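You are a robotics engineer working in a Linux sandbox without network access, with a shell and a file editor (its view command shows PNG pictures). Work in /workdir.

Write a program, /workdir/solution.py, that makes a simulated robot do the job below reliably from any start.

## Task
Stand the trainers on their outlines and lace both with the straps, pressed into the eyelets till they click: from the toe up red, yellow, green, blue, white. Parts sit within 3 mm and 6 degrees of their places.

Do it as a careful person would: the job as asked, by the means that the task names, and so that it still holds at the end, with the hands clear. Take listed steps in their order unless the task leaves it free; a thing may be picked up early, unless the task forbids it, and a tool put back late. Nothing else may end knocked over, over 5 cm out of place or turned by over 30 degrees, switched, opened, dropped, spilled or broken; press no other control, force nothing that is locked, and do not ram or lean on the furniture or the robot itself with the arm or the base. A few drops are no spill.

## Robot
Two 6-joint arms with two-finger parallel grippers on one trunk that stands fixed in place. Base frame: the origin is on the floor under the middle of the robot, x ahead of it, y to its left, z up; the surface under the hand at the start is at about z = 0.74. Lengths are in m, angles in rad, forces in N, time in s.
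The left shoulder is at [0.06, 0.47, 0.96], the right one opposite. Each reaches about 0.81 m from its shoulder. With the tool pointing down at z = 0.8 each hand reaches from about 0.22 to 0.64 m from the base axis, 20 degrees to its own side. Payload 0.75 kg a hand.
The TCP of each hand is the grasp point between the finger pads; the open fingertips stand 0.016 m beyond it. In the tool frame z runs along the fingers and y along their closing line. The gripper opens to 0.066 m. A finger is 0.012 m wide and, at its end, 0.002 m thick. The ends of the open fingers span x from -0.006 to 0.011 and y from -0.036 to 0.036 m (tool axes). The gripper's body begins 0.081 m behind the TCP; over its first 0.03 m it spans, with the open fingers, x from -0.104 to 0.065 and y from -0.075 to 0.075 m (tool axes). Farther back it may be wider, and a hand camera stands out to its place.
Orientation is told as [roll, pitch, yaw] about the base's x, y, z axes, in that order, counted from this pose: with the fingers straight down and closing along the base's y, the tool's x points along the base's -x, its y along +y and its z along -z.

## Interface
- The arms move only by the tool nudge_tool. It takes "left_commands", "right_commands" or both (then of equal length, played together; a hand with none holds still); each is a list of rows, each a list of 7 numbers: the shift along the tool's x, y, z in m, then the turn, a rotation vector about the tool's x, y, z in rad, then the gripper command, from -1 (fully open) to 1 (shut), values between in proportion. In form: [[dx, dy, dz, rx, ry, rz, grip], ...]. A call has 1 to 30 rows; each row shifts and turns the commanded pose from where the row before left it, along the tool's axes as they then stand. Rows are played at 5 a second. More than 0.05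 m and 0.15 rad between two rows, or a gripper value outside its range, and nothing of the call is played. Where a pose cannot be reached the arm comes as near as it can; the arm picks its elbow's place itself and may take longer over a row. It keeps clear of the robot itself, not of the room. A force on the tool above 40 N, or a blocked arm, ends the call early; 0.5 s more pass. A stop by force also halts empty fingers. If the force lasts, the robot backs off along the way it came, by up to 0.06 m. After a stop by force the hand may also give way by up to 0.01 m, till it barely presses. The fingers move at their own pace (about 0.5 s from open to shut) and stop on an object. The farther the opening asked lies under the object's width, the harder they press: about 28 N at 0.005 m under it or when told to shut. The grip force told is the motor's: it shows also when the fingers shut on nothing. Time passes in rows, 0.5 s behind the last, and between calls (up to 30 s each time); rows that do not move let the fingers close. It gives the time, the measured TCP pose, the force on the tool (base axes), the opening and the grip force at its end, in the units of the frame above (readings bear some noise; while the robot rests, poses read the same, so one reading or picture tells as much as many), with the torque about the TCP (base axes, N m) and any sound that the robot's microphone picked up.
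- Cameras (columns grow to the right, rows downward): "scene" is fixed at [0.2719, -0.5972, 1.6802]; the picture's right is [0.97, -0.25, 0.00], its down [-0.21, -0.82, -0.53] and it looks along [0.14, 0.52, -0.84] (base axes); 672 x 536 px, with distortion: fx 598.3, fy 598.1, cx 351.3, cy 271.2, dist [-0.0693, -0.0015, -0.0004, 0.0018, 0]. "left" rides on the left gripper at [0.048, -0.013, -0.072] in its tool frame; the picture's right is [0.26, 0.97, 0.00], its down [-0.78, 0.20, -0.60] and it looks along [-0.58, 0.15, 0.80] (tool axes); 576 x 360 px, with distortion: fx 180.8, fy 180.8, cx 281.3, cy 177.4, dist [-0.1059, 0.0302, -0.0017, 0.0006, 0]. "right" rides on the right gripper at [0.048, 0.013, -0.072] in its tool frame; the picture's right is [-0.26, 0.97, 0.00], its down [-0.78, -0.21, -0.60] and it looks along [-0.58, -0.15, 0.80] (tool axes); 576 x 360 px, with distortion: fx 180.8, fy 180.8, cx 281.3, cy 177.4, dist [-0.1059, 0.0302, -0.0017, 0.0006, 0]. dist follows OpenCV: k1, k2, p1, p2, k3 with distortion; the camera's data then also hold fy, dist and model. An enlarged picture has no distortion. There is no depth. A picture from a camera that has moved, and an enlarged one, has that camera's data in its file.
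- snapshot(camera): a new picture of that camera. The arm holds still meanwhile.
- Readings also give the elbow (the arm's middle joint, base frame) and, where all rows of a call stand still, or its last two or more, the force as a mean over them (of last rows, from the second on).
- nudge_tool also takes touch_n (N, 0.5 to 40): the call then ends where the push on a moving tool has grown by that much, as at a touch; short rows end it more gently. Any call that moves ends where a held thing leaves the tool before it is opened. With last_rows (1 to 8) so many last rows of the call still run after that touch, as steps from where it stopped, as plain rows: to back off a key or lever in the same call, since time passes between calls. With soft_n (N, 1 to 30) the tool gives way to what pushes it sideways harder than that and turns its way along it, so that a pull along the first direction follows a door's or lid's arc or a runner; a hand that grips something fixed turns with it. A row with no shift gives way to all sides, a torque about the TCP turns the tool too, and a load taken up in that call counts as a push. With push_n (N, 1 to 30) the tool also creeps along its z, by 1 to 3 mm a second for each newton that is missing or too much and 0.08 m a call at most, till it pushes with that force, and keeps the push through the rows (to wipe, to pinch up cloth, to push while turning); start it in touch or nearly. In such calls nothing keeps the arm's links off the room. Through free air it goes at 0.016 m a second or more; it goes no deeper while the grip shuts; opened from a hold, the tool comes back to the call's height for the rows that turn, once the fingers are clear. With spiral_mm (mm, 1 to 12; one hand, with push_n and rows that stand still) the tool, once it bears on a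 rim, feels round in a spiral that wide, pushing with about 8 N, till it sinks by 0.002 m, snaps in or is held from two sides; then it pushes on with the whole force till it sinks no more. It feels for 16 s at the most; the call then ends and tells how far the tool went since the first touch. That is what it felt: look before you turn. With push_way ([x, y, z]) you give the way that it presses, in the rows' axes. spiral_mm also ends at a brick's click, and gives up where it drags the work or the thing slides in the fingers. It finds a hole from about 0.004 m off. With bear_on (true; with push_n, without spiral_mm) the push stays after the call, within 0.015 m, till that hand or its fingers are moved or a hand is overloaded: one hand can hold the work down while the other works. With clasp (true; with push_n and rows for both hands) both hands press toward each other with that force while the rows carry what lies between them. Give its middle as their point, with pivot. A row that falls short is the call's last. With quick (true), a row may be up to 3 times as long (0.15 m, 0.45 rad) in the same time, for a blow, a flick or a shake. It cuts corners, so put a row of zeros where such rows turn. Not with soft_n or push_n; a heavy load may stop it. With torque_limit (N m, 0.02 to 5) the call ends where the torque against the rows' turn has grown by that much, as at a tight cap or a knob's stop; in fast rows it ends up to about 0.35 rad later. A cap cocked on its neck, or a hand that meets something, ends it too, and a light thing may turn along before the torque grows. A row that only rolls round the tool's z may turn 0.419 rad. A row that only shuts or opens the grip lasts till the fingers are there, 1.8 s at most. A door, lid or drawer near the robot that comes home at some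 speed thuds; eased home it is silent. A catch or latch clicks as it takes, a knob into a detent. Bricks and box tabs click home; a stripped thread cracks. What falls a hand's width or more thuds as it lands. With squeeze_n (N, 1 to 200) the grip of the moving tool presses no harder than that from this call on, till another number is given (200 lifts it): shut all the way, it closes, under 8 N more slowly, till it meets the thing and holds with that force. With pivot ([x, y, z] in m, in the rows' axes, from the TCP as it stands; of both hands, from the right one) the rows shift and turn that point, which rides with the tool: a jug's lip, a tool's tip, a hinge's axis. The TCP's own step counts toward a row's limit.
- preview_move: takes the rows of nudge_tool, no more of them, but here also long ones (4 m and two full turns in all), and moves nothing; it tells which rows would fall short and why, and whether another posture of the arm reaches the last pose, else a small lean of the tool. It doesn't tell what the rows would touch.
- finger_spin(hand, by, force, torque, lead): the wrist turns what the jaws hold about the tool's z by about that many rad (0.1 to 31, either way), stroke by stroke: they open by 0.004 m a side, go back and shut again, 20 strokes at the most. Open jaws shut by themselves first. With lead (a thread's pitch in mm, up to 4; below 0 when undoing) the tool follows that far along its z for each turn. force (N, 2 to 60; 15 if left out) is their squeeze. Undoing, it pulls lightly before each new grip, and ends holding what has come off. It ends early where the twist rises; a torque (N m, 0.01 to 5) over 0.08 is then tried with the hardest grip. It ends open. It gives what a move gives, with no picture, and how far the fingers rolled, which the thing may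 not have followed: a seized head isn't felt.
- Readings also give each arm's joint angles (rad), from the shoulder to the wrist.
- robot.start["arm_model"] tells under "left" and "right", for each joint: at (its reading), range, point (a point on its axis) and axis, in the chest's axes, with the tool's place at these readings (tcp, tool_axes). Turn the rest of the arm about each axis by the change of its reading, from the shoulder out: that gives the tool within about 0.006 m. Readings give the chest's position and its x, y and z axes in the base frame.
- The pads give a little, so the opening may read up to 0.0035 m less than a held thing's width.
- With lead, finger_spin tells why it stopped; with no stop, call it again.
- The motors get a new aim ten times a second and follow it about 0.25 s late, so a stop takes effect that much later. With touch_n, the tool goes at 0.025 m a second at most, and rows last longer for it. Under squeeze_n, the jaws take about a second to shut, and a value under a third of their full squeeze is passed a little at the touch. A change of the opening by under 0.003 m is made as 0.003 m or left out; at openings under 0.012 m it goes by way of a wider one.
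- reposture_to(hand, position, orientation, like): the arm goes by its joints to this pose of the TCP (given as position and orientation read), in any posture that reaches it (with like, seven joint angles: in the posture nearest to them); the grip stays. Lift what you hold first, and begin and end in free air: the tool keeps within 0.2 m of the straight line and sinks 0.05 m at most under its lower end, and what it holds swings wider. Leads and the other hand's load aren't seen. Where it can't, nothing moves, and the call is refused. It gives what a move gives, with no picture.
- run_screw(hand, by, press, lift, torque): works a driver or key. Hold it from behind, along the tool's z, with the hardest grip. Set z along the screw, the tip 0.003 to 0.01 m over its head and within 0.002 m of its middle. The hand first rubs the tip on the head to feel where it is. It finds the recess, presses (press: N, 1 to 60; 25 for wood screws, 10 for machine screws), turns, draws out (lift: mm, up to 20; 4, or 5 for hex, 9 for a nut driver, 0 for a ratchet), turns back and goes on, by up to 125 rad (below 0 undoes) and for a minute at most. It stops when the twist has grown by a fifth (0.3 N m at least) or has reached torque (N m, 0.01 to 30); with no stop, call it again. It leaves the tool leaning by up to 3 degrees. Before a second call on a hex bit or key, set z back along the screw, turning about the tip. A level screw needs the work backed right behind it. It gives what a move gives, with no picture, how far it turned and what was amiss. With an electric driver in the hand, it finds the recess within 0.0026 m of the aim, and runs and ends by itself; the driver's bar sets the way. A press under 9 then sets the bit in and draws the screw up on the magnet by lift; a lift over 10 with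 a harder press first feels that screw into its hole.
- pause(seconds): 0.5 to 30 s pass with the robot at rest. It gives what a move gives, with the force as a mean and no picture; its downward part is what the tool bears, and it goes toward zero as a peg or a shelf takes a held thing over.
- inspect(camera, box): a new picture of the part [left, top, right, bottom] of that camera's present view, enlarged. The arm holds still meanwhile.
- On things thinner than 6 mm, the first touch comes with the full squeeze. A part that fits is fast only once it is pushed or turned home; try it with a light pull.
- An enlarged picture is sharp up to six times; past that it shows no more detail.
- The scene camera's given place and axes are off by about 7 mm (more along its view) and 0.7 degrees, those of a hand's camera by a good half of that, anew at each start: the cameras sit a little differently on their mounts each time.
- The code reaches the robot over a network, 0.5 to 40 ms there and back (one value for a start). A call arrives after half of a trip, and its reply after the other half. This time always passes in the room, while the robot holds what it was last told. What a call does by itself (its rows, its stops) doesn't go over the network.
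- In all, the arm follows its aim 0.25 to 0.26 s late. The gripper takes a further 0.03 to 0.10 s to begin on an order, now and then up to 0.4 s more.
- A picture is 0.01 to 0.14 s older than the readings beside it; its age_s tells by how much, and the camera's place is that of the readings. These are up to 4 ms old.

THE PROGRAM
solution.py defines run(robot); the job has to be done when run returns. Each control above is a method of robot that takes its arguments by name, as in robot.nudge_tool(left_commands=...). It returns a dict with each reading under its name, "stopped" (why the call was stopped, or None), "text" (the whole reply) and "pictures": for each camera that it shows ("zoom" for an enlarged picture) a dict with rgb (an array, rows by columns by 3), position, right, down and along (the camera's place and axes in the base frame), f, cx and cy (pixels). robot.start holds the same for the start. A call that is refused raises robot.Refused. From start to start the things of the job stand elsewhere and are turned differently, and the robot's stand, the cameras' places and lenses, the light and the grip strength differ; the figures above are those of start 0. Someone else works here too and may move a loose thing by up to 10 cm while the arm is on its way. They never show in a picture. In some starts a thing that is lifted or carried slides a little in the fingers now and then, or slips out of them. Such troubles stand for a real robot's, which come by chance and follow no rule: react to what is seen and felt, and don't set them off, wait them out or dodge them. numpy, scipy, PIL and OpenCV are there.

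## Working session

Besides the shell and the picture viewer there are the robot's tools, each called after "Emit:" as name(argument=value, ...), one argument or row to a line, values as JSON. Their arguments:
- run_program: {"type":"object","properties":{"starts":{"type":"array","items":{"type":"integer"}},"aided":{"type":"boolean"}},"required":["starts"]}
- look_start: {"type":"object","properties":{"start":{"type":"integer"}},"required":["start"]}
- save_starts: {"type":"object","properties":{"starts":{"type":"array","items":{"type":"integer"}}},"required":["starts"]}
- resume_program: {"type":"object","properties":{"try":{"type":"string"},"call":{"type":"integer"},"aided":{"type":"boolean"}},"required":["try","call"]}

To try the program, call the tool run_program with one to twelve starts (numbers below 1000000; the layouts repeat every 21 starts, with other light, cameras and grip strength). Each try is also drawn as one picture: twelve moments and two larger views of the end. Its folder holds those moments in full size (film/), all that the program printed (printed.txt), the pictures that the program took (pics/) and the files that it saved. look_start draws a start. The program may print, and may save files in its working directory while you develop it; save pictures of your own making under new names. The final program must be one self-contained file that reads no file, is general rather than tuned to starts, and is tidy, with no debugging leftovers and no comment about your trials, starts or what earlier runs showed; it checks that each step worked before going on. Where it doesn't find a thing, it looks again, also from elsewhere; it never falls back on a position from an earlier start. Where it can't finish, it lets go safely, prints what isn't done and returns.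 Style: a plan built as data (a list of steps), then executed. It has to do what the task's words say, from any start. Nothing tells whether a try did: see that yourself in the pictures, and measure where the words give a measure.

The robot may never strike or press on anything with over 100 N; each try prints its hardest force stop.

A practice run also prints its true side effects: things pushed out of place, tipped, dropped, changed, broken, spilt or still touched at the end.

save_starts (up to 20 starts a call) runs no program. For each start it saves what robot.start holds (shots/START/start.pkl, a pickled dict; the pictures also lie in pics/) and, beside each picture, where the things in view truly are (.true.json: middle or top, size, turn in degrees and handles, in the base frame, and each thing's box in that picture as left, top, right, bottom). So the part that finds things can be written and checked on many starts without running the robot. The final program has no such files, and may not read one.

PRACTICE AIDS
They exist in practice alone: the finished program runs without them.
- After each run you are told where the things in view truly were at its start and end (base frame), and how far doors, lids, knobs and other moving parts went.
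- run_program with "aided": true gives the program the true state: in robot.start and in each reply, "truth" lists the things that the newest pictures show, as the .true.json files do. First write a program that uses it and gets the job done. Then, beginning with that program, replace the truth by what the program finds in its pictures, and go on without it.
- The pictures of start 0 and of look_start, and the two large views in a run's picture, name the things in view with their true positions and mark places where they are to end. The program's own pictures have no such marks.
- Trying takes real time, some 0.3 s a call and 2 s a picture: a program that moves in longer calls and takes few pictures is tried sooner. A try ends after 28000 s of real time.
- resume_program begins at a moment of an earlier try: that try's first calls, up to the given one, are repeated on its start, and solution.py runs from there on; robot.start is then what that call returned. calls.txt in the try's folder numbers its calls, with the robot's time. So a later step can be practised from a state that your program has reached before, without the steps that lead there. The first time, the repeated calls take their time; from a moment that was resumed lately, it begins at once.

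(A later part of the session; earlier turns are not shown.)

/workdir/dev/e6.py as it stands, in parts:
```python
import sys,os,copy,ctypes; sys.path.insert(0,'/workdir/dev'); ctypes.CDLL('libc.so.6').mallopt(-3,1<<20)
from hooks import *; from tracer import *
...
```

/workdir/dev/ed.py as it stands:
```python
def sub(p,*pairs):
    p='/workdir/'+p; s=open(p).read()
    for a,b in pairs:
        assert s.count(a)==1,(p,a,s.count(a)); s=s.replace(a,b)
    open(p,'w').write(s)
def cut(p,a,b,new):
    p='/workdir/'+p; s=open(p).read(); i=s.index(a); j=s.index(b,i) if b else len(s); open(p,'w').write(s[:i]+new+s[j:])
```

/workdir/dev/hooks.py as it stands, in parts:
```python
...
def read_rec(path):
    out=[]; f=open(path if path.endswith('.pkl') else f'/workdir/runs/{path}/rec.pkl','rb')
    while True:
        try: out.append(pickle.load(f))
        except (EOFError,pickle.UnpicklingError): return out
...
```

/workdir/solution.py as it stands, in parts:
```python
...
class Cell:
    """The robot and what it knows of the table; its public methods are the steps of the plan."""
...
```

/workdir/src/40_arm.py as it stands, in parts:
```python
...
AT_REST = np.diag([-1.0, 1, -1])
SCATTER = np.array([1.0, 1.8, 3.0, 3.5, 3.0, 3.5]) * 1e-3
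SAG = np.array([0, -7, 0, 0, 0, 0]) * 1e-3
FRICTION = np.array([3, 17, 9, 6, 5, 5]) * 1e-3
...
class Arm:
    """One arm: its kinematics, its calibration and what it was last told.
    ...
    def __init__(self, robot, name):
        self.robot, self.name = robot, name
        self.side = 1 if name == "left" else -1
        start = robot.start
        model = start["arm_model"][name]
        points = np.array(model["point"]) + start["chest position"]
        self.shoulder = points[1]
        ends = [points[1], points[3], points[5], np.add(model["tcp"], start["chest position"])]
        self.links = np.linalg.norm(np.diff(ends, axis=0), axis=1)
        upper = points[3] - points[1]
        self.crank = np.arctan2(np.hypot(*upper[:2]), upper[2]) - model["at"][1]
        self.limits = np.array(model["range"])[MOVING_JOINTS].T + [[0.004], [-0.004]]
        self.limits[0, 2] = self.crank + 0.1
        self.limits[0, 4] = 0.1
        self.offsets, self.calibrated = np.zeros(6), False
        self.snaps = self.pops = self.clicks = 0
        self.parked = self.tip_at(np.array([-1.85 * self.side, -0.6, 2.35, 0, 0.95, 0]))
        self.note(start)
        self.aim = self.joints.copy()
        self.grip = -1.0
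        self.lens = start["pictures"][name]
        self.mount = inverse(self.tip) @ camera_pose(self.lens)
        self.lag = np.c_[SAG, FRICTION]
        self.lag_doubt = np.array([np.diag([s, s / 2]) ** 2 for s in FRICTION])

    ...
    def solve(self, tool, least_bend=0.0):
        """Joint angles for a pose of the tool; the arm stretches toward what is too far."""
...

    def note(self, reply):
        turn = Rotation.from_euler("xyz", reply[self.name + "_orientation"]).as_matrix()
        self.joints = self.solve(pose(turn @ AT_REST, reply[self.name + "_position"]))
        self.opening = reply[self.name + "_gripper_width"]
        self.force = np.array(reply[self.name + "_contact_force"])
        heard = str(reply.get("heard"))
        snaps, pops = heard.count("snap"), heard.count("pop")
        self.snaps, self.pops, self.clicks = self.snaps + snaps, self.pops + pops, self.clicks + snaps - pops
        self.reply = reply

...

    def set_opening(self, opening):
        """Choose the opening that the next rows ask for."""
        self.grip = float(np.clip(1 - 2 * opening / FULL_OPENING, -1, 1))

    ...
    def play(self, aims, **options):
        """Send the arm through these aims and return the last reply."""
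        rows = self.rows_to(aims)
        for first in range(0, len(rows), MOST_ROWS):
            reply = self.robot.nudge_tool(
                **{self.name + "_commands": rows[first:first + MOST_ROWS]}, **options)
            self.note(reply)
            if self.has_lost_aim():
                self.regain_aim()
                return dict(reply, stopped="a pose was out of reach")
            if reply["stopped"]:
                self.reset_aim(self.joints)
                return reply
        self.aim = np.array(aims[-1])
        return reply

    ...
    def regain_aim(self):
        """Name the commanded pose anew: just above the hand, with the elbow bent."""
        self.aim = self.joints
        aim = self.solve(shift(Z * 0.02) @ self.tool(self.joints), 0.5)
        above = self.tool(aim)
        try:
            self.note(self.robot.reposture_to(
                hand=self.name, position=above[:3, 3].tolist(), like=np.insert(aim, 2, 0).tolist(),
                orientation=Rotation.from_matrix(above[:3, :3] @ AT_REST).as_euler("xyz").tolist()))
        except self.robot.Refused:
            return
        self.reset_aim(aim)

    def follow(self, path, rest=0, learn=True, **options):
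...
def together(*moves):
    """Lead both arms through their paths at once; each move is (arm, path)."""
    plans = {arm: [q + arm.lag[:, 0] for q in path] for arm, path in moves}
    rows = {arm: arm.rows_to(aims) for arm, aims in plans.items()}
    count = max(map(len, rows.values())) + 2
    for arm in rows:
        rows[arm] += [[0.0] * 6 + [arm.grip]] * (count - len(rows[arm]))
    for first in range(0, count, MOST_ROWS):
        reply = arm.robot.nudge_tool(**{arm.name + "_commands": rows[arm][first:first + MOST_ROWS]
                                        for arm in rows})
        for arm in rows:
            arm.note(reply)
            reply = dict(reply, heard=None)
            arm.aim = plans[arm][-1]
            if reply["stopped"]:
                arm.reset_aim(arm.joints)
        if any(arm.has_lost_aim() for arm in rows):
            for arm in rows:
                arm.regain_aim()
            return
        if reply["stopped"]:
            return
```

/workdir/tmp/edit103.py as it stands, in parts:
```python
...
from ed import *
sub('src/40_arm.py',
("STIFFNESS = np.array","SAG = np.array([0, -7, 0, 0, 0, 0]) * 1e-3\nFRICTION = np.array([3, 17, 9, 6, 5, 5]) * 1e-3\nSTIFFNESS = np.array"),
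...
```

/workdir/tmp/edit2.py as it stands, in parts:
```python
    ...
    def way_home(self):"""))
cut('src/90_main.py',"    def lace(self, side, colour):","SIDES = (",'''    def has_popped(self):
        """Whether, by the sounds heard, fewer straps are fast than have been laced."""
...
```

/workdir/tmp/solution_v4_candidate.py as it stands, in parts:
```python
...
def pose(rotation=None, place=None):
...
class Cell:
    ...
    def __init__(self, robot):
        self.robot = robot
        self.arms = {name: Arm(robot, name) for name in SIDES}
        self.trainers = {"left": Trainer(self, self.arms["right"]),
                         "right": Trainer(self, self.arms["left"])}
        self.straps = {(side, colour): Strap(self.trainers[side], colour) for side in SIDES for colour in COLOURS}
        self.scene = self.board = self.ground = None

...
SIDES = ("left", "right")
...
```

```bash
cd /workdir; cat > tmp/edit104.py <<'EOF'
import sys; sys.path.insert(0,'/workdir/dev')
from ed import *
sub('src/40_arm.py',
("SAG = np.array([0, -7,","SAG = np.array([0, -11,"),
("""        self.robot, self.name = robot, name
""","""        self.robot, self.name, self.partner = robot, name, None
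"""),
("        self.note(start)\n","        self.read(start)\n"),
("""            if reply["stopped"]:
                self.reset_aim(self.joints)
                return reply
""","""            if reply["stopped"]:
                return reply
"""),
("""            self.note(self.robot.reposture_to(
                hand=self.name, position=above[:3, 3].tolist(), like=np.insert(aim, 2, 0).tolist(),
                orientation=Rotation.from_matrix(above[:3, :3] @ AT_REST).as_euler("xyz").tolist()))
        except self.robot.Refused:
            return
        self.reset_aim(aim)
""","""            reply = self.robot.reposture_to(
                hand=self.name, position=above[:3, 3].tolist(), like=np.insert(aim, 2, 0).tolist(),
                orientation=Rotation.from_matrix(above[:3, :3] @ AT_REST).as_euler("xyz").tolist())
        except self.robot.Refused:
            return
        self.reset_aim(aim)
        self.note(reply)
"""),
("""            arm.note(reply)
            reply = dict(reply, heard=None)
            arm.aim = plans[arm][-1]
            if reply["stopped"]:
                arm.reset_aim(arm.joints)
""","""            arm.aim = plans[arm][-1]
            arm.note(reply)
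            reply = dict(reply, heard=None)
"""))
cut('src/40_arm.py','    def note(self, reply):','    def set_opening','''    def read(self, reply):
        turn = Rotation.from_euler("xyz", reply[self.name + "_orientation"]).as_matrix()
        self.joints = self.solve(pose(turn @ AT_REST, reply[self.name + "_position"]))
        self.opening = reply[self.name + "_gripper_width"]
        self.force = np.array(reply[self.name + "_contact_force"])
        self.reply = reply

    def note(self, reply):
        """Take in the reply to a move; any stop sets the commanded poses of both arms to the measured ones."""
        self.read(reply)
        heard = str(reply.get("heard"))
        snaps, pops = heard.count("snap"), heard.count("pop")
        self.snaps, self.pops, self.clicks = self.snaps + snaps, self.pops + pops, self.clicks + snaps - pops
        if reply["stopped"]:
            for arm in (self, self.partner):
                arm.read(reply)
                arm.reset_aim(arm.joints)

    def reset_aim(self, aim):
        """Note that the commanded pose was set anew, so that no error in it is left to pass for sag."""
        self.aim, self.lag[:, 0] = aim, SAG

''')
sub('src/90_main.py',("""        self.arms = {name: Arm(robot, name) for name in SIDES}
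""","""        self.arms = {name: Arm(robot, name) for name in SIDES}
        self.arms["left"].partner, self.arms["right"].partner = self.arms["right"], self.arms["left"]
"""))
EOF
python3 tmp/edit104.py; python3 tmp/build.py; cp solution.py tmp/solution_v4_candidate.py; cp tmp/solution_v3.py solution.py; grep -n "robot\.\(nudge\|pause\|repost\|inspect\|snapshot\|preview\)" src/*.py | cut -c1-140; grep -n "note" dev/tracer.py dev/e6.py dev/hooks.py | cut -c1-220; python3 - <<'EOF'
import sys,glob; sys.path.insert(0,'/workdir/dev')
from hooks import *
import collections
C=collections.Counter()
for f in sorted(glob.glob('/workdir/runs/10[12]_*/rec.pkl'))[::2]:
    for e in read_rec(f): C[e[0],'stopped' in e[2],bool(e[2].get('stopped')),'left_position' in e[2] and 'right_position' in e[2],bool(e[2].get('heard'))]+=1
for k,v in sorted(C.items()): print(v,k)
EOF
```

```text
maybe unused: []
lines 2237 long []
io: ['print(', 'print(', 'print(']
src/40_arm.py:129:            reply = self.robot.nudge_tool(
src/40_arm.py:150:            reply = self.robot.reposture_to(
src/40_arm.py:236:        return "fall short" not in self.robot.preview_move(**{self.name + "_commands": rows})["text"]
src/40_arm.py:293:                self.note(self.robot.pause(seconds=0.5 + force / 8))
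src/40_arm.py:339:    return robot.inspect(camera=camera, box=box)["pictures"]["zoom"]
src/40_arm.py:372:        reply = arm.robot.nudge_tool(**{arm.name + "_commands": rows[arm][first:first + MOST_ROWS]
dev/tracer.py:15:    def note(r,a,reply):
dev/tracer.py:18:    wrap(S.Arm,'note',note)
dev/e6.py:19:note=S.Arm.note
dev/e6.py:21:    note(a,r)
dev/e6.py:23:S.Arm.note=capped; LIMIT=[1e9]
3815 ('inspect', True, False, False, False)
4284 ('nudge_tool', True, False, True, False)
104 ('nudge_tool', True, False, True, True)
50 ('nudge_tool', True, True, True, False)
4 ('nudge_tool', True, True, True, True)
188 ('pause', True, False, True, False)
827 ('preview_move', True, False, False, False)
10 ('start', True, False, True, False)
```

```bash
cd /workdir; printf "import sys; sys.path.insert(0,'/workdir/dev'); import e6\ndef run(robot): e6.run(robot)\n" > solution.py; python3 -c "
import sys; sys.path.insert(0,'/workdir/dev'); import e6,glob,pickle
class R: start=e6.read_rec('/workdir/runs/102_start230/rec.pkl')[0][2]
c=e6.S.Cell(R); a=c.arms['left']; a.note(dict(R.start,stopped='x')); print(a.lag.T, a.partner.name)"
```

```text
0s note left  x F [ 0.1 -1.2  0.7]
[[ 0.    -0.011  0.     0.     0.     0.   ]
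 [ 0.003  0.017  0.009  0.006  0.005  0.005]] right
```

Emit:
run_program(
  starts=[228,230,235,236,237,238,239,240,241,242],
  aided=true,
)

```text
start 228: the program ran to its end; ended at 1170 s after 1092 calls; force stops 20, the hardest at 43 N; side effects: none; picture: runs/103_start228/film.png
truly, at the start (base frame, m): washed left trainer middle [0.568, -0.238, 0.801], turned 92.0 degrees; washed right trainer middle [0.594, 0.177, 0.801], turned 96.0 degrees; red lace strap middle [0.279, -0.251, 0.744], turned -65.0 degrees; yellow lace strap middle [0.696, -0.338, 0.744], turned 18.0 degrees; green lace strap middle [0.377, -0.248, 0.744], turned -79.0 degrees; blue lace strap middle [0.445, -0.361, 0.758], turned -108.0 degrees; white lace strap middle [0.295, -0.332, 0.744], turned 142.0 degrees; red lace strap middle [0.731, 0.298, 0.744], turned -63.0 degrees; yellow lace strap middle [0.47, 0.304, 0.758], turned 76.0 degrees; green lace strap middle [0.616, 0.422, 0.744], turned -57.0 degrees; blue lace strap middle [0.301, 0.287, 0.744], turned -145.0 degrees; white lace strap middle [0.274, 0.208, 0.744], turned -27.0 degrees; tongue of the washed left trainer middle [0.57, -0.24, 0.828], turned to -0.0 degrees (shut 0.0, open 50.0); tongue of the washed right trainer middle [0.596, 0.178, 0.828], turned to -0.0 degrees (shut 0.0, open 50.0); cartridge cap middle [0.6, -0.457, 0.753], turned -90.0 degrees; pleated air filter middle [0.435, -0.53, 0.75], turned -90.0 degrees
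truly, at the end (base frame, m): washed left trainer middle [0.56, -0.099, 0.813], turned 91.0 degrees; washed right trainer middle [0.559, 0.038, 0.813], turned 91.0 degrees; red lace strap middle [0.526, -0.101, 0.836], turned 89.0 degrees; yellow lace strap middle [0.542, -0.101, 0.845], turned 89.0 degrees; green lace strap middle [0.558, -0.102, 0.854], turned 91.0 degrees; blue lace strap middle [0.574, -0.101, 0.863], turned 89.0 degrees; white lace strap middle [0.59, -0.101, 0.87], turned 91.0 degrees; red lace strap middle [0.524, 0.039, 0.836], turned 92.0 degrees; yellow lace strap middle [0.54, 0.039, 0.845], turned -88.0 degrees; green lace strap middle [0.556, 0.04, 0.854], turned 91.0 degrees; blue lace strap middle [0.572, 0.04, 0.863], turned 91.0 degrees; white lace strap middle [0.588, 0.04, 0.87], turned 91.0 degrees
truly, parts that move: tongue of the washed left trainer turns from 0 (shut) to 50 (open) degrees: -0 at the start, -0 to -0 on the way, -0 at the end; tongue of the washed right trainer turns from 0 (shut) to 50 (open) degrees: -0 at the start, -0 to -0 on the way, -0 at the end

start 230: the program ran to its end; ended at 707 s after 824 calls; force stops 5, the hardest at 51 N; side effects: bd cartridge tipped; bd duct0 was pushed out of place; bd cartridge was pushed out of place; picture: runs/103_start230/film.png
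truly, at the start (base frame, m): washed left trainer middle [0.591, -0.228, 0.801], turned 94.0 degrees; washed right trainer middle [0.583, 0.171, 0.801], turned 85.0 degrees; red lace strap middle [0.697, -0.35, 0.744], turned 147.0 degrees; yellow lace strap middle [0.605, -0.363, 0.757], turned -90.0 degrees; green lace strap middle [0.323, -0.294, 0.744], turned 176.0 degrees; blue lace strap middle [0.395, -0.405, 0.744], turned 104.0 degrees; white lace strap middle [0.485, -0.363, 0.757], turned -90.0 degrees; red lace strap middle [0.299, 0.051, 0.744], turned -20.0 degrees; yellow lace strap middle [0.253, 0.181, 0.744], turned 11.0 degrees; green lace strap middle [0.738, 0.296, 0.744], turned 117.0 degrees; blue lace strap middle [0.63, 0.384, 0.744], turned -112.0 degrees; white lace strap middle [0.517, 0.357, 0.744], turned 7.0 degrees; tongue of the washed right trainer middle [0.585, 0.172, 0.828], turned to -0.0 degrees (shut 0.0, open 50.0); tongue of the washed left trainer middle [0.593, -0.23, 0.828], turned to -0.0 degrees (shut 0.0, open 50.0); blue foam bottle middle [0.53, 0.415, 0.793], turned -90.0 degrees
truly, at the end (base frame, m): washed left trainer middle [0.674, -0.354, 0.81], turned -154.0 degrees; washed right trainer middle [0.562, 0.036, 0.813], turned 90.0 degrees; red lace strap middle [0.719, -0.426, 0.819], turned 2.0 degrees; yellow lace strap middle [0.689, -0.367, 0.841], turned 26.0 degrees; green lace strap middle [0.682, -0.352, 0.849], turned -154.0 degrees; blue lace strap middle [0.395, -0.405, 0.744], turned 104.0 degrees; white lace strap middle [0.485, -0.363, 0.757], turned -90.0 degrees; red lace strap middle [0.528, 0.038, 0.836], turned 90.0 degrees; yellow lace strap middle [0.544, 0.038, 0.845], turned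 91.0 degrees; green lace strap middle [0.738, 0.296, 0.744], turned 117.0 degrees; blue lace strap middle [0.63, 0.384, 0.744], turned -112.0 degrees; white lace strap middle [0.517, 0.357, 0.744], turned 7.0 degrees
truly, parts that move: tongue of the washed right trainer turns from 0 (shut) to 50 (open) degrees: -0 at the start, -0 to -0 on the way, -0 at the end; tongue of the washed left trainer turns from 0 (shut) to 50 (open) degrees: -0 at the start, -0 to -0 on the way, -0 at the end

start 235: the program ran to its end; ended at 856 s after 804 calls; force stops 2, the hardest at 40 N; side effects: none; picture: runs/103_start235/film.png
truly, at the start (base frame, m): washed left trainer middle [0.56, -0.246, 0.801], turned 90.0 degrees; washed right trainer middle [0.573, 0.187, 0.801], turned 93.0 degrees; red lace strap middle [0.427, -0.386, 0.757], turned -22.0 degrees; yellow lace strap middle [0.282, -0.165, 0.744], turned 78.0 degrees; green lace strap middle [0.282, -0.275, 0.744], turned 24.0 degrees; blue lace strap middle [0.723, -0.373, 0.744], turned 47.0 degrees; white lace strap middle [0.41, -0.334, 0.744], turned 51.0 degrees; red lace strap middle [0.339, 0.174, 0.744], turned 175.0 degrees; yellow lace strap middle [0.363, 0.299, 0.744], turned 125.0 degrees; green lace strap middle [0.605, 0.303, 0.757], turned -90.0 degrees; white lace strap middle [0.621, 0.401, 0.744], turned -100.0 degrees; tongue of the washed left trainer middle [0.562, -0.248, 0.828], turned to -0.0 degrees (shut 0.0, open 50.0); pleated air filter middle [0.435, -0.53, 0.75], turned -90.0 degrees; tongue of the washed right trainer middle [0.575, 0.189, 0.828], turned to -0.0 degrees (shut 0.0, open 50.0); cartridge cap middle [0.6, -0.457, 0.753], turned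 -90.0 degrees; filter grille middle [0.518, -0.53, 0.747], turned -90.0 degrees
truly, at the end (base frame, m): washed left trainer middle [0.561, -0.098, 0.813], turned 89.0 degrees; washed right trainer middle [0.559, 0.039, 0.813], turned 90.0 degrees; red lace strap middle [0.527, -0.098, 0.836], turned 88.0 degrees; yellow lace strap middle [0.543, -0.099, 0.845], turned 89.0 degrees; green lace strap middle [0.559, -0.1, 0.854], turned 89.0 degrees; blue lace strap middle [0.575, -0.1, 0.863], turned -91.0 degrees; white lace strap middle [0.591, -0.1, 0.87], turned 88.0 degrees; red lace strap middle [0.525, 0.04, 0.836], turned 91.0 degrees; yellow lace strap middle [0.541, 0.041, 0.845], turned 90.0 degrees; green lace strap middle [0.557, 0.041, 0.854], turned -90.0 degrees; blue lace strap middle [0.573, 0.041, 0.863], turned 90.0 degrees; white lace strap middle [0.589, 0.041, 0.87], turned 89.0 degrees
truly, parts that move: tongue of the washed left trainer turns from 0 (shut) to 50 (open) degrees: -0 at the start, -0 to -0 on the way, -0 at the end; tongue of the washed right trainer turns from 0 (shut) to 50 (open) degrees: -0 at the start, -0 to -0 on the way, -0 at the end

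start 236: the program ran to its end; ended at 1078 s after 1047 calls; force stops 15, the hardest at 44 N; side effects: none; picture: runs/103_start236/film.png
truly, at the start (base frame, m): washed left trainer middle [0.592, -0.226, 0.801], turned 90.0 degrees; washed right trainer middle [0.588, 0.183, 0.801], turned 90.0 degrees; red lace strap middle [0.68, -0.34, 0.744], turned -115.0 degrees; yellow lace strap middle [0.605, -0.363, 0.757], turned -90.0 degrees; green lace strap middle [0.385, -0.236, 0.744], turned -45.0 degrees; blue lace strap middle [0.512, -0.359, 0.758], turned -96.0 degrees; white lace strap middle [0.485, -0.363, 0.757], turned -90.0 degrees; red lace strap middle [0.666, 0.317, 0.744], turned -172.0 degrees; yellow lace strap middle [0.388, 0.356, 0.744], turned -154.0 degrees; green lace strap middle [0.622, 0.379, 0.744], turned -180.0 degrees; blue lace strap middle [0.352, 0.25, 0.744], turned 124.0 degrees; white lace strap middle [0.525, 0.303, 0.757], turned -90.0 degrees; tongue of the washed left trainer middle [0.593, -0.228, 0.828], turned to -0.0 degrees (shut 0.0, open 50.0); tongue of the washed right trainer middle [0.59, 0.184, 0.828], turned to -0.0 degrees (shut 0.0, open 50.0)
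truly, at the end (base frame, m): washed left trainer middle [0.56, -0.097, 0.813], turned 89.0 degrees; washed right trainer middle [0.559, 0.038, 0.813], turned 90.0 degrees; red lace strap middle [0.526, -0.098, 0.836], turned 88.0 degrees; yellow lace strap middle [0.542, -0.098, 0.845], turned -90.0 degrees; green lace strap middle [0.558, -0.099, 0.854], turned 88.0 degrees; blue lace strap middle [0.574, -0.099, 0.863], turned -90.0 degrees; white lace strap middle [0.59, -0.099, 0.87], turned -92.0 degrees; red lace strap middle [0.525, 0.039, 0.836], turned -90.0 degrees; yellow lace strap middle [0.541, 0.039, 0.845], turned 91.0 degrees; green lace strap middle [0.557, 0.04, 0.854], turned 91.0 degrees; blue lace strap middle [0.573, 0.04, 0.863], turned 91.0 degrees; white lace strap middle [0.589, 0.04, 0.87], turned 91.0 degrees
truly, parts that move: tongue of the washed left trainer turns from 0 (shut) to 50 (open) degrees: -0 at the start, -0 to -0 on the way, -0 at the end; tongue of the washed right trainer turns from 0 (shut) to 50 (open) degrees: -0 at the start, -0 to -0 on the way, -0 at the end

start 237: the program ran to its end; ended at 786 s after 733 calls; force stops 2, the hardest at 40 N; side effects: none; picture: runs/103_start237/film.png
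truly, at the start (base frame, m): washed left trainer middle [0.581, -0.248, 0.801], turned 91.0 degrees; washed right trainer middle [0.582, 0.178, 0.801], turned 85.0 degrees; red lace strap middle [0.258, -0.124, 0.744], turned -132.0 degrees; yellow lace strap middle [0.74, -0.356, 0.744], turned -152.0 degrees; green lace strap middle [0.285, -0.295, 0.744], turned -39.0 degrees; blue lace strap middle [0.378, -0.326, 0.744], turned 70.0 degrees; white lace strap middle [0.346, -0.167, 0.744], turned -174.0 degrees; red lace strap middle [0.282, 0.237, 0.744], turned 53.0 degrees; yellow lace strap middle [0.366, 0.117, 0.744], turned 78.0 degrees; green lace strap middle [0.608, 0.416, 0.744], turned -16.0 degrees; blue lace strap middle [0.485, 0.303, 0.757], turned -90.0 degrees; white lace strap middle [0.525, 0.303, 0.757], turned -90.0 degrees; tongue of the washed left trainer middle [0.583, -0.251, 0.828], turned to -0.0 degrees (shut 0.0, open 50.0); tongue of the washed right trainer middle [0.583, 0.179, 0.828], turned to -0.0 degrees (shut 0.0, open 50.0); pleated air filter middle [0.435, -0.53, 0.75], turned -90.0 degrees; cartridge cap middle [0.6, -0.457, 0.753], turned -90.0 degrees
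truly, at the end (base frame, m): washed left trainer middle [0.559, -0.097, 0.813], turned 89.0 degrees; washed right trainer middle [0.56, 0.037, 0.813], turned 91.0 degrees; red lace strap middle [0.525, -0.098, 0.836], turned -92.0 degrees; yellow lace strap middle [0.541, -0.099, 0.845], turned 87.0 degrees; green lace strap middle [0.557, -0.099, 0.854], turned 88.0 degrees; blue lace strap middle [0.573, -0.1, 0.863], turned 88.0 degrees; white lace strap middle [0.589, -0.1, 0.87], turned 89.0 degrees; red lace strap middle [0.526, 0.038, 0.836], turned 92.0 degrees; yellow lace strap middle [0.542, 0.039, 0.845], turned 91.0 degrees; green lace strap middle [0.558, 0.039, 0.854], turned 91.0 degrees; blue lace strap middle [0.574, 0.039, 0.863], turned -89.0 degrees; white lace strap middle [0.59, 0.04, 0.87], turned 91.0 degrees
truly, parts that move: tongue of the washed left trainer turns from 0 (shut) to 50 (open) degrees: -0 at the start, -0 to -0 on the way, -0 at the end; tongue of the washed right trainer turns from 0 (shut) to 50 (open) degrees: -0 at the start, -0 to -0 on the way, -0 at the end

start 238: the program ran to its end; ended at 824 s after 818 calls; force stops 1, the hardest at 40 N; side effects: none; picture: runs/103_start238/film.png
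truly, at the start (base frame, m): washed left trainer middle [0.571, -0.2, 0.801], turned 90.0 degrees; washed right trainer middle [0.593, 0.213, 0.801], turned 88.0 degrees; red lace strap middle [0.353, -0.072, 0.744], turned -177.0 degrees; yellow lace strap middle [0.363, -0.224, 0.744], turned -50.0 degrees; green lace strap middle [0.263, -0.179, 0.744], turned -9.0 degrees; blue lace strap middle [0.248, -0.293, 0.744], turned -173.0 degrees; white lace strap middle [0.485, -0.313, 0.757], turned -90.0 degrees; red lace strap middle [0.288, 0.396, 0.744], turned 164.0 degrees; yellow lace strap middle [0.624, 0.467, 0.744], turned 6.0 degrees; green lace strap middle [0.736, 0.355, 0.744], turned -155.0 degrees; blue lace strap middle [0.339, 0.117, 0.744], turned 165.0 degrees; white lace strap middle [0.525, 0.353, 0.757], turned -90.0 degrees; tongue of the washed left trainer middle [0.573, -0.202, 0.828], turned to -0.0 degrees (shut 0.0, open 50.0); tongue of the washed right trainer middle [0.595, 0.214, 0.828], turned to -0.0 degrees (shut 0.0, open 50.0); pleated air filter middle [0.435, -0.48, 0.75], turned -90.0 degrees; cartridge cap middle [0.6, -0.407, 0.753], turned -90.0 degrees
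truly, at the end (base frame, m): washed left trainer middle [0.558, -0.049, 0.813], turned 90.0 degrees; washed right trainer middle [0.56, 0.09, 0.813], turned 90.0 degrees; red lace strap middle [0.524, -0.05, 0.836], turned 89.0 degrees; yellow lace strap middle [0.54, -0.051, 0.845], turned 89.0 degrees; green lace strap middle [0.556, -0.051, 0.854], turned 89.0 degrees; blue lace strap middle [0.572, -0.051, 0.863], turned 90.0 degrees; white lace strap middle [0.588, -0.051, 0.87], turned -91.0 degrees; red lace strap middle [0.526, 0.091, 0.836], turned 91.0 degrees; yellow lace strap middle [0.542, 0.092, 0.845], turned 91.0 degrees; green lace strap middle [0.558, 0.092, 0.854], turned 91.0 degrees; blue lace strap middle [0.574, 0.092, 0.863], turned 91.0 degrees; white lace strap middle [0.59, 0.092, 0.87], turned 91.0 degrees
truly, parts that move: tongue of the washed left trainer turns from 0 (shut) to 50 (open) degrees: -0 at the start, -0 to -0 on the way, -0 at the end; tongue of the washed right trainer turns from 0 (shut) to 50 (open) degrees: -0 at the start, -0 to -0 on the way, -0 at the end

start 239: the program ran to its end; ended at 881 s after 828 calls; force stops 5, the hardest at 40 N; side effects: none; picture: runs/103_start239/film.png
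truly, at the start (base frame, m): washed left trainer middle [0.575, -0.244, 0.801], turned 93.0 degrees; washed right trainer middle [0.56, 0.186, 0.801], turned 90.0 degrees; red lace strap middle [0.716, -0.356, 0.744], turned 4.0 degrees; yellow lace strap middle [0.605, -0.363, 0.757], turned -90.0 degrees; green lace strap middle [0.445, -0.363, 0.757], turned -90.0 degrees; blue lace strap middle [0.294, -0.264, 0.744], turned 7.0 degrees; white lace strap middle [0.332, -0.173, 0.744], turned 120.0 degrees; red lace strap middle [0.302, 0.11, 0.744], turned -96.0 degrees; yellow lace strap middle [0.351, 0.099, 0.744], turned -88.0 degrees; blue lace strap middle [0.469, 0.275, 0.757], turned -172.0 degrees; white lace strap middle [0.326, 0.298, 0.744], turned 130.0 degrees; tongue of the washed right trainer middle [0.562, 0.187, 0.828], turned to -0.0 degrees (shut 0.0, open 50.0); tongue of the washed left trainer middle [0.576, -0.246, 0.828], turned to -0.0 degrees (shut 0.0, open 50.0); pleated air filter middle [0.435, -0.53, 0.75], turned -90.0 degrees; cartridge cap middle [0.6, -0.457, 0.753], turned -90.0 degrees; filter grille middle [0.518, -0.53, 0.747], turned -90.0 degrees
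truly, at the end (base frame, m): washed left trainer middle [0.56, -0.098, 0.813], turned 89.0 degrees; washed right trainer middle [0.561, 0.037, 0.813], turned 91.0 degrees; red lace strap middle [0.526, -0.099, 0.836], turned 89.0 degrees; yellow lace strap middle [0.542, -0.099, 0.845], turned -91.0 degrees; green lace strap middle [0.558, -0.1, 0.854], turned -91.0 degrees; blue lace strap middle [0.574, -0.1, 0.863], turned 89.0 degrees; white lace strap middle [0.59, -0.1, 0.87], turned 89.0 degrees; red lace strap middle [0.526, 0.038, 0.836], turned 91.0 degrees; yellow lace strap middle [0.542, 0.039, 0.845], turned 92.0 degrees; green lace strap middle [0.559, 0.039, 0.854], turned 91.0 degrees; blue lace strap middle [0.575, 0.04, 0.863], turned -90.0 degrees; white lace strap middle [0.591, 0.04, 0.87], turned 91.0 degrees
truly, parts that move: tongue of the washed right trainer turns from 0 (shut) to 50 (open) degrees: -0 at the start, -0 to -0 on the way, -0 at the end; tongue of the washed left trainer turns from 0 (shut) to 50 (open) degrees: -0 at the start, -0 to -0 on the way, -0 at the end

start 240: the program ran to its end; ended at 885 s after 918 calls; force stops 2, the hardest at 52 N; side effects: none; picture: runs/103_start240/film.png
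truly, at the start (base frame, m): washed left trainer middle [0.578, -0.243, 0.801], turned 91.0 degrees; washed right trainer middle [0.484, 0.175, 0.801], turned 91.0 degrees; red lace strap middle [0.356, -0.37, 0.744], turned -39.0 degrees; yellow lace strap middle [0.605, -0.363, 0.757], turned -90.0 degrees; green lace strap middle [0.412, -0.403, 0.744], turned -94.0 degrees; blue lace strap middle [0.565, -0.363, 0.757], turned -90.0 degrees; white lace strap middle [0.323, -0.008, 0.744], turned 71.0 degrees; red lace strap middle [0.407, 0.289, 0.744], turned 72.0 degrees; yellow lace strap middle [0.527, 0.359, 0.744], turned -11.0 degrees; green lace strap middle [0.681, 0.212, 0.744], turned -147.0 degrees; blue lace strap middle [0.689, 0.295, 0.744], turned -137.0 degrees; white lace strap middle [0.302, 0.303, 0.744], turned 51.0 degrees; tongue of the washed right trainer middle [0.486, 0.176, 0.828], turned to -0.0 degrees (shut 0.0, open 50.0); tongue of the washed left trainer middle [0.58, -0.245, 0.828], turned to -0.0 degrees (shut 0.0, open 50.0)
truly, at the end (base frame, m): washed left trainer middle [0.558, -0.096, 0.813], turned 90.0 degrees; washed right trainer middle [0.559, 0.038, 0.813], turned 89.0 degrees; red lace strap middle [0.524, -0.098, 0.836], turned 88.0 degrees; yellow lace strap middle [0.54, -0.098, 0.845], turned -91.0 degrees; green lace strap middle [0.556, -0.098, 0.854], turned 89.0 degrees; blue lace strap middle [0.572, -0.099, 0.863], turned -90.0 degrees; white lace strap middle [0.588, -0.099, 0.87], turned 90.0 degrees; red lace strap middle [0.525, 0.04, 0.836], turned 90.0 degrees; yellow lace strap middle [0.541, 0.04, 0.845], turned 90.0 degrees; green lace strap middle [0.557, 0.04, 0.854], turned 90.0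 degrees; blue lace strap middle [0.573, 0.04, 0.863], turned 90.0 degrees; white lace strap middle [0.589, 0.04, 0.87], turned 89.0 degrees
truly, parts that move: tongue of the washed right trainer turns from 0 (shut) to 50 (open) degrees: -0 at the start, -0 to -0 on the way, -0 at the end; tongue of the washed left trainer turns from 0 (shut) to 50 (open) degrees: -0 at the start, -0 to -0 on the way, -0 at the end

start 241: the program ran to its end; ended at 701 s after 675 calls; force stops 1, the hardest at 40 N; side effects: none; picture: runs/103_start241/film.png
truly, at the start (base frame, m): washed left trainer middle [0.601, -0.229, 0.801], turned 87.0 degrees; washed right trainer middle [0.564, 0.162, 0.801], turned 86.0 degrees; red lace strap middle [0.28, -0.135, 0.744], turned 88.0 degrees; yellow lace strap middle [0.281, -0.341, 0.744], turned -105.0 degrees; green lace strap middle [0.726, -0.369, 0.744], turned 77.0 degrees; blue lace strap middle [0.565, -0.363, 0.757], turned -90.0 degrees; white lace strap middle [0.485, -0.363, 0.757], turned -90.0 degrees; red lace strap middle [0.314, 0.329, 0.744], turned 154.0 degrees; yellow lace strap middle [0.284, 0.189, 0.744], turned 77.0 degrees; green lace strap middle [0.618, 0.358, 0.744], turned -175.0 degrees; blue lace strap middle [0.351, 0.027, 0.744], turned -124.0 degrees; white lace strap middle [0.525, 0.303, 0.757], turned -90.0 degrees; tongue of the washed right trainer middle [0.566, 0.163, 0.828], turned to -0.0 degrees (shut 0.0, open 50.0); tongue of the washed left trainer middle [0.603, -0.231, 0.828], turned to -0.0 degrees (shut 0.0, open 50.0); pleated air filter middle [0.435, -0.53, 0.75], turned -90.0 degrees; filter grille middle [0.518, -0.53, 0.747], turned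 -90.0 degrees
truly, at the end (base frame, m): washed left trainer middle [0.559, -0.097, 0.813], turned 89.0 degrees; washed right trainer middle [0.558, 0.038, 0.813], turned 90.0 degrees; red lace strap middle [0.525, -0.098, 0.836], turned 88.0 degrees; yellow lace strap middle [0.541, -0.099, 0.845], turned 88.0 degrees; green lace strap middle [0.557, -0.099, 0.854], turned 88.0 degrees; blue lace strap middle [0.573, -0.1, 0.863], turned -91.0 degrees; white lace strap middle [0.589, -0.1, 0.87], turned -91.0 degrees; red lace strap middle [0.524, 0.039, 0.836], turned 91.0 degrees; yellow lace strap middle [0.54, 0.04, 0.845], turned 91.0 degrees; green lace strap middle [0.556, 0.04, 0.854], turned 90.0 degrees; blue lace strap middle [0.572, 0.04, 0.863], turned 91.0 degrees; white lace strap middle [0.588, 0.04, 0.87], turned 90.0 degrees
truly, parts that move: tongue of the washed right trainer turns from 0 (shut) to 50 (open) degrees: -0 at the start, -0 to -0 on the way, -0 at the end; tongue of the washed left trainer turns from 0 (shut) to 50 (open) degrees: -0 at the start, -0 to -0 on the way, -0 at the end

start 242: the program ran to its end; ended at 1194 s after 1357 calls; force stops 5, the hardest at 54 N; side effects: none; picture: runs/103_start242/film.png
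truly, at the start (base frame, m): washed left trainer middle [0.554, -0.228, 0.801], turned 94.0 degrees; washed right trainer middle [0.573, 0.173, 0.801], turned 90.0 degrees; red lace strap middle [0.345, -0.16, 0.744], turned 77.0 degrees; yellow lace strap middle [0.353, -0.24, 0.744], turned -59.0 degrees; green lace strap middle [0.445, -0.363, 0.757], turned -90.0 degrees; blue lace strap middle [0.699, -0.344, 0.744], turned 26.0 degrees; white lace strap middle [0.285, -0.25, 0.744], turned 90.0 degrees; red lace strap middle [0.632, 0.397, 0.744], turned -28.0 degrees; yellow lace strap middle [0.3, 0.312, 0.744], turned -1.0 degrees; green lace strap middle [0.72, 0.305, 0.744], turned 91.0 degrees; blue lace strap middle [0.247, 0.183, 0.744], turned 60.0 degrees; white lace strap middle [0.525, 0.303, 0.757], turned -90.0 degrees; tongue of the washed right trainer middle [0.575, 0.174, 0.828], turned to -0.0 degrees (shut 0.0, open 50.0); tongue of the washed left trainer middle [0.555, -0.23, 0.828], turned to -0.0 degrees (shut 0.0, open 50.0); blue foam bottle middle [0.53, 0.415, 0.793], turned -90.0 degrees; green foam bottle middle [0.53, 0.505, 0.793], turned -90.0 degrees
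truly, at the end (base frame, m): washed left trainer middle [0.559, -0.099, 0.813], turned 90.0 degrees; washed right trainer middle [0.427, 0.205, 0.798], turned 141.0 degrees; red lace strap middle [0.525, -0.1, 0.836], turned 89.0 degrees; yellow lace strap middle [0.541, -0.101, 0.845], turned 89.0 degrees; green lace strap middle [0.557, -0.101, 0.854], turned 90.0 degrees; blue lace strap middle [0.573, -0.101, 0.863], turned 90.0 degrees; white lace strap middle [0.589, -0.101, 0.87], turned 90.0 degrees; red lace strap middle [0.388, 0.217, 0.8], turned 149.0 degrees; yellow lace strap middle [0.401, 0.23, 0.8], turned 147.0 degrees; green lace strap middle [0.413, 0.243, 0.799], turned 142.0 degrees; blue lace strap middle [0.426, 0.256, 0.799], turned 150.0 degrees; white lace strap middle [0.387, 0.163, 0.851], turned 98.0 degrees
truly, parts that move: tongue of the washed right trainer turns from 0 (shut) to 50 (open) degrees: -0 at the start, -0 to -0 on the way, -0 at the end; tongue of the washed left trainer turns from 0 (shut) to 50 (open) degrees: -0 at the start, -0 to -0 on the way, -0 at the end
```

```bash
cd /workdir; cp tmp/solution_v3.py solution.py; grep -a "Error\|FAILED" runs/103_*/printed.txt | cut -c1-170; grep -av '^\s*$' runs/103_start230/printed.txt | awk '/checkpoint 11 /{p=1} p' | grep -av "way_home" | cut -c1-215 | head -75
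```

```text
runs/103_start230/printed.txt:472s put_aside FAILED a move was stopped: stopped in row 6 (right hand): the force on the tool passed its limit at 50 N (the readings are fr
runs/103_start230/printed.txt:472s mend FAILED a move was stopped: stopped in row 6 (right hand): the force on the tool passed its limit at 50 N (the readings are from af
runs/103_start230/printed.txt:ATTEMPT FAILED a move was stopped: stopped in row 6 (right hand): the force on the tool passed its limit at 50 N (the readings are from afte
runs/103_start230/printed.txt:ATTEMPT FAILED the yellow strap of the left trainer was not found
runs/103_start230/printed.txt:ATTEMPT FAILED the yellow strap of the left trainer was not found
runs/103_start230/printed.txt:STEP FAILED ('lace', 'left', 'green') the yellow strap of the left trainer was not found
runs/103_start235/printed.txt:ATTEMPT FAILED the right arm cannot reach there
runs/103_start236/printed.txt:ATTEMPT FAILED the left arm cannot reach there
runs/103_start242/printed.txt:ATTEMPT FAILED the left arm cannot reach there
runs/103_start242/printed.txt:714s put_aside FAILED a move was stopped: stopped in row 7 (left hand): the force on the tool passed its limit at 41 N (the readings are fro
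runs/103_start242/printed.txt:ATTEMPT FAILED a move was stopped: stopped in row 7 (left hand): the force on the tool passed its limit at 41 N (the readings are from after
runs/103_start242/printed.txt:ATTEMPT FAILED the white strap of the right trainer was not found
runs/103_start242/printed.txt:STEP FAILED: too long ('lace', 'right', 'white')
== checkpoint 11 call 398 t 403.1 lace right yellow
408s scene_hints green strap of the left trainer [[(0.321), (-0.298)], [(0.688), (-0.446)], [(0.588), (-0.475)]]
411s confirm True sup 0.98/174 [ 0.317 -0.293  0.743] yaw176 up[0.07 1.   0.02]
   grasp L-ends slant54 lean0 flip1 askew0 trouble 0.00 kerb -50.0 jams 0
415s track True sup 0.97/274 [  1.1   0.6 -45.4] [ 0.5 -0.5  0.6]
416s track True sup 0.98/274 [  0.3   1.4 -23.2] [ 0.1  0.1 -0.1]
417s track True sup 0.96/270 [  0.7  -0.6 -13.1] [ 0.1  0.1 -0.2]
420s pinch True w14.9
421s ease 30 -> 32.8
421s check_hold True w14.9 sup 0.98/292 [ 0.1 -0.8 -1. ] [-0.7 -1.  -0.1]
421s lift True w14.9
427s measure [-2.3 13.3 23.3] [-0.9  0.1  0.1] shoe [ 0.3 -0.7 -1.8] [ 0.1 -0.1 -0.2] hold True w14.9 sup 0.96/241 [ 0.  -0.4 -0.8] [-1.8 -1.1  0.5]
428s measure [ 1.   2.9 20. ] [-1.2 -0.6  0.6] shoe [ 0.1 -0.9 -1.9] [ 0.1  0.1 -0.2] hold True w14.9 sup 0.98/232 [-0.  -0.4 -0.8] [-2.4 -1.3  0.9]
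430s measure [ 1.4 -1.2 13.3] [ 0.4 -0.1  0.7] shoe [ 0.3 -1.1 -1.9] [ 0.1 -0.  -0.3] hold True w14.9 sup 0.95/242 [-0.1 -0.2 -0.7] [-2.  -1.4  1.4]
431s measure [-0.  1. 12.] [0.1 0.2 0.3] shoe [ 0.2 -0.9 -1.9] [ 0.1  0.1 -0.3] hold True w14.9 sup 0.95/252 [-0.1 -0.1 -0.6] [-1.9 -1.5  1.6]
433s note right pop  F [-6.  -5.2  6.8]
433s measure [ 0.1 -0.7  1.2] [-1.7  0.3  0. ] shoe [-0.5 -1.4 -1.8] [ 0.1  0.  -0.1] hold True w14.9 sup 0.80/226 [-0.1 -0.2 -0.5] [-3.6 -1.4  1.7]
434s note right snap  F [ 0.1  4.2 28. ]
435s press None [-0.4 -0.4 -0.8] [-1.2 -0.1 -0.5] F[-4.  -7.7 -2.6]
436s ease 3 -> -0.0
437s ease 8 -> 1.1
437s measure [-0.2 -0.8 -0. ] [-1.8 -0.3 -0.5] shoe [-0.7 -1.2 -0.9] [ 0.2 -0.7  0. ] hold True w14.9 sup 0.78/208 [ 0.1 -0.7  0. ] [-6.1 -1.7  2.2]
438s ease -2 -> 1.3
438s measure [-0.1 -0.9 -0. ] [-1.7 -0.2 -0.9] shoe [-0.2 -1.4 -2.3] [ 0.2 -0.6  0.3] hold True w14.9 sup 0.78/207 [ 0.1 -0.7 -0.1] [-5.5 -1.6  2.1]
438s ease_off False w14.9
442s secure True w23.9
442s thread True [ 1.4 17.6 15.6] [-1.2 -0.2 -1. ] F[12.  13.4 -7.4]
444s is_seated red True [ 0.  -1.  -0.2] [ 0.2  0.1 -1.5] sup 0.76/149
444s is_seated yellow False [-0.2  0.5 -3.3] [-26.    0.1  -0.9] sup 0.71/143
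444s is_seated green True [ 0.  -1.  -0.2] [-0.   0.3 -1.9] sup 0.98/202
444s missing left ['yellow'] clicks [2, 2]
446s is_seated yellow False [ 0.1  1.2 -3.2] [-25.8   0.1  -0.9] sup 0.72/144
   grasp S-ends slant25 lean0 flip1 askew0 trouble 0.00 kerb -90.0 jams 0
449s track True sup 0.81/191 [ -1.9  -2.4 -45.2] [0.4 1.6 0.1]
450s track True sup 0.77/184 [  0.7   0.4 -24. ] [0.1 0.4 0.1]
451s track True sup 0.78/176 [  0.7   0.2 -12. ] [0.1 0.5 0.3]
453s pinch True w15.3
456s note right pop  F [  3.8   2.8 -11.7]
456s ease 30 -> 21.2
456s check_hold True w15.3 sup 0.60/118 [-0.1 -1.2  0.3] [-2.5 -0.2 -0. ]
456s lift True w15.3
465s note right snap, pop stopped in row 30 (right hand): the force on the tool passed its limit at 45 N (the readin F [-3.  -1.8 -0.1]
467s note right snap stopped in row 5 (right hand): the force on the tool passed its limit at 51 N (the reading F [-4.7 -3.9 -0.2]
469s note right  stopped in row 8 (right hand): the force on the tool passed its limit at 40 N (the reading F [-3.1 -2.7  0.3]
470s note right  stopped in row 7 (right hand): the force on the tool passed its limit at 46 N (the reading F [-3.7 -3.4  0.6]
472s note right  stopped in row 6 (right hand): the force on the tool passed its limit at 50 N (the reading F [-4.2 -2.5  1.6]
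472s put_aside FAILED a move was stopped: stopped in row 6 (right hand): the force on the tool passed its limit at 50 N (the readings are from after the stop); the commanded pose is now the measured one
472s mend FAILED a move was stopped: stopped in row 6 (right hand): the force on the tool passed its limit at 50 N (the readings are from after the stop); the commanded pose is now the measured one
ATTEMPT FAILED a move was stopped: stopped in row 6 (right hand): the force on the tool passed its limit at 50 N (the readings are from after the stop); the commanded pose is now the measured one
473s ease -12 -> -0.5
482s is_seated yellow False [ 1.4  0.9 -1.3] [ 0.2 -0.1 -0.2] sup 0.01/2
484s seek_near False [ 0.531 -0.093  0.843]
490s confirm False sup 0.20/16 [ 0.558 -0.056  0.775] yaw26 up[-0.83  0.38 -0.41]
490s seek_near False [ 0.529 -0.093  0.74 ]
496s scene_hints yellow strap of the left trainer [[(0.452), (-0.154)], [(0.731), (-0.295)], [(0.785), (-0.1)], [(0.487), (-0.346)]]
502s seek_near False [ 0.452 -0.154  0.775]
505s confirm False sup 0.35/46 [ 0.737 -0.366  0.765] yaw-125 up[-0.76 -0.13  0.64]
505s confirm False sup 0.29/40 [ 0.735 -0.365  0.762] yaw-135 up[-0.42 -0.19  0.89]
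505s seek_near False [ 0.731 -0.295  0.755]
508s seek_near False [ 0.785 -0.1    0.766]
512s seek_near False [ 0.531 -0.093  0.843]
518s confirm False sup 0.28/18 [ 0.757 -0.374  0.769] yaw-30 up[ 0.39  0.91 -0.11]
518s confirm False sup 0.36/32 [ 0.706 -0.402  0.776] yaw-16 up[-0.62 -0.57 -0.54]
518s confirm False sup 0.33/52 [ 0.737 -0.384  0.77 ] yaw-120 up[-0.1  -0.37  0.92]
518s seek_near False [ 0.671 -0.27   0.741]
521s confirm False sup 0.25/27 [ 0.595 -0.394  0.776] yaw14 up[0.78 0.06 0.62]
521s seek_near False [ 0.633 -0.44   0.741]
524s seek_near False [ 0.483 -0.422  0.741]
526s confirm False sup 0.28/23 [ 0.584 -0.146  0.77 ] yaw90 up[ 0.99 -0.1  -0.06]
526s seek_near False [ 0.481 -0.262  0.741]
528s seek_near False [ 0.313 -0.423  0.741]
530s confirm False sup 0.21/26 [ 0.441 -0.169  0.764] yaw150 up[-0.82 -0.19  0.54]
530s seek_near False [ 0.311 -0.244  0.741]
532s confirm False sup 0.25/33 [ 0.373 -0.083  0.764] yaw-77 up[-0.13 -0.48  0.87]
532s confirm False sup 0.16/18 [ 0.369 -0.084  0.773] yaw-58 up[ 0.36  0.85 -0.4 ]
```

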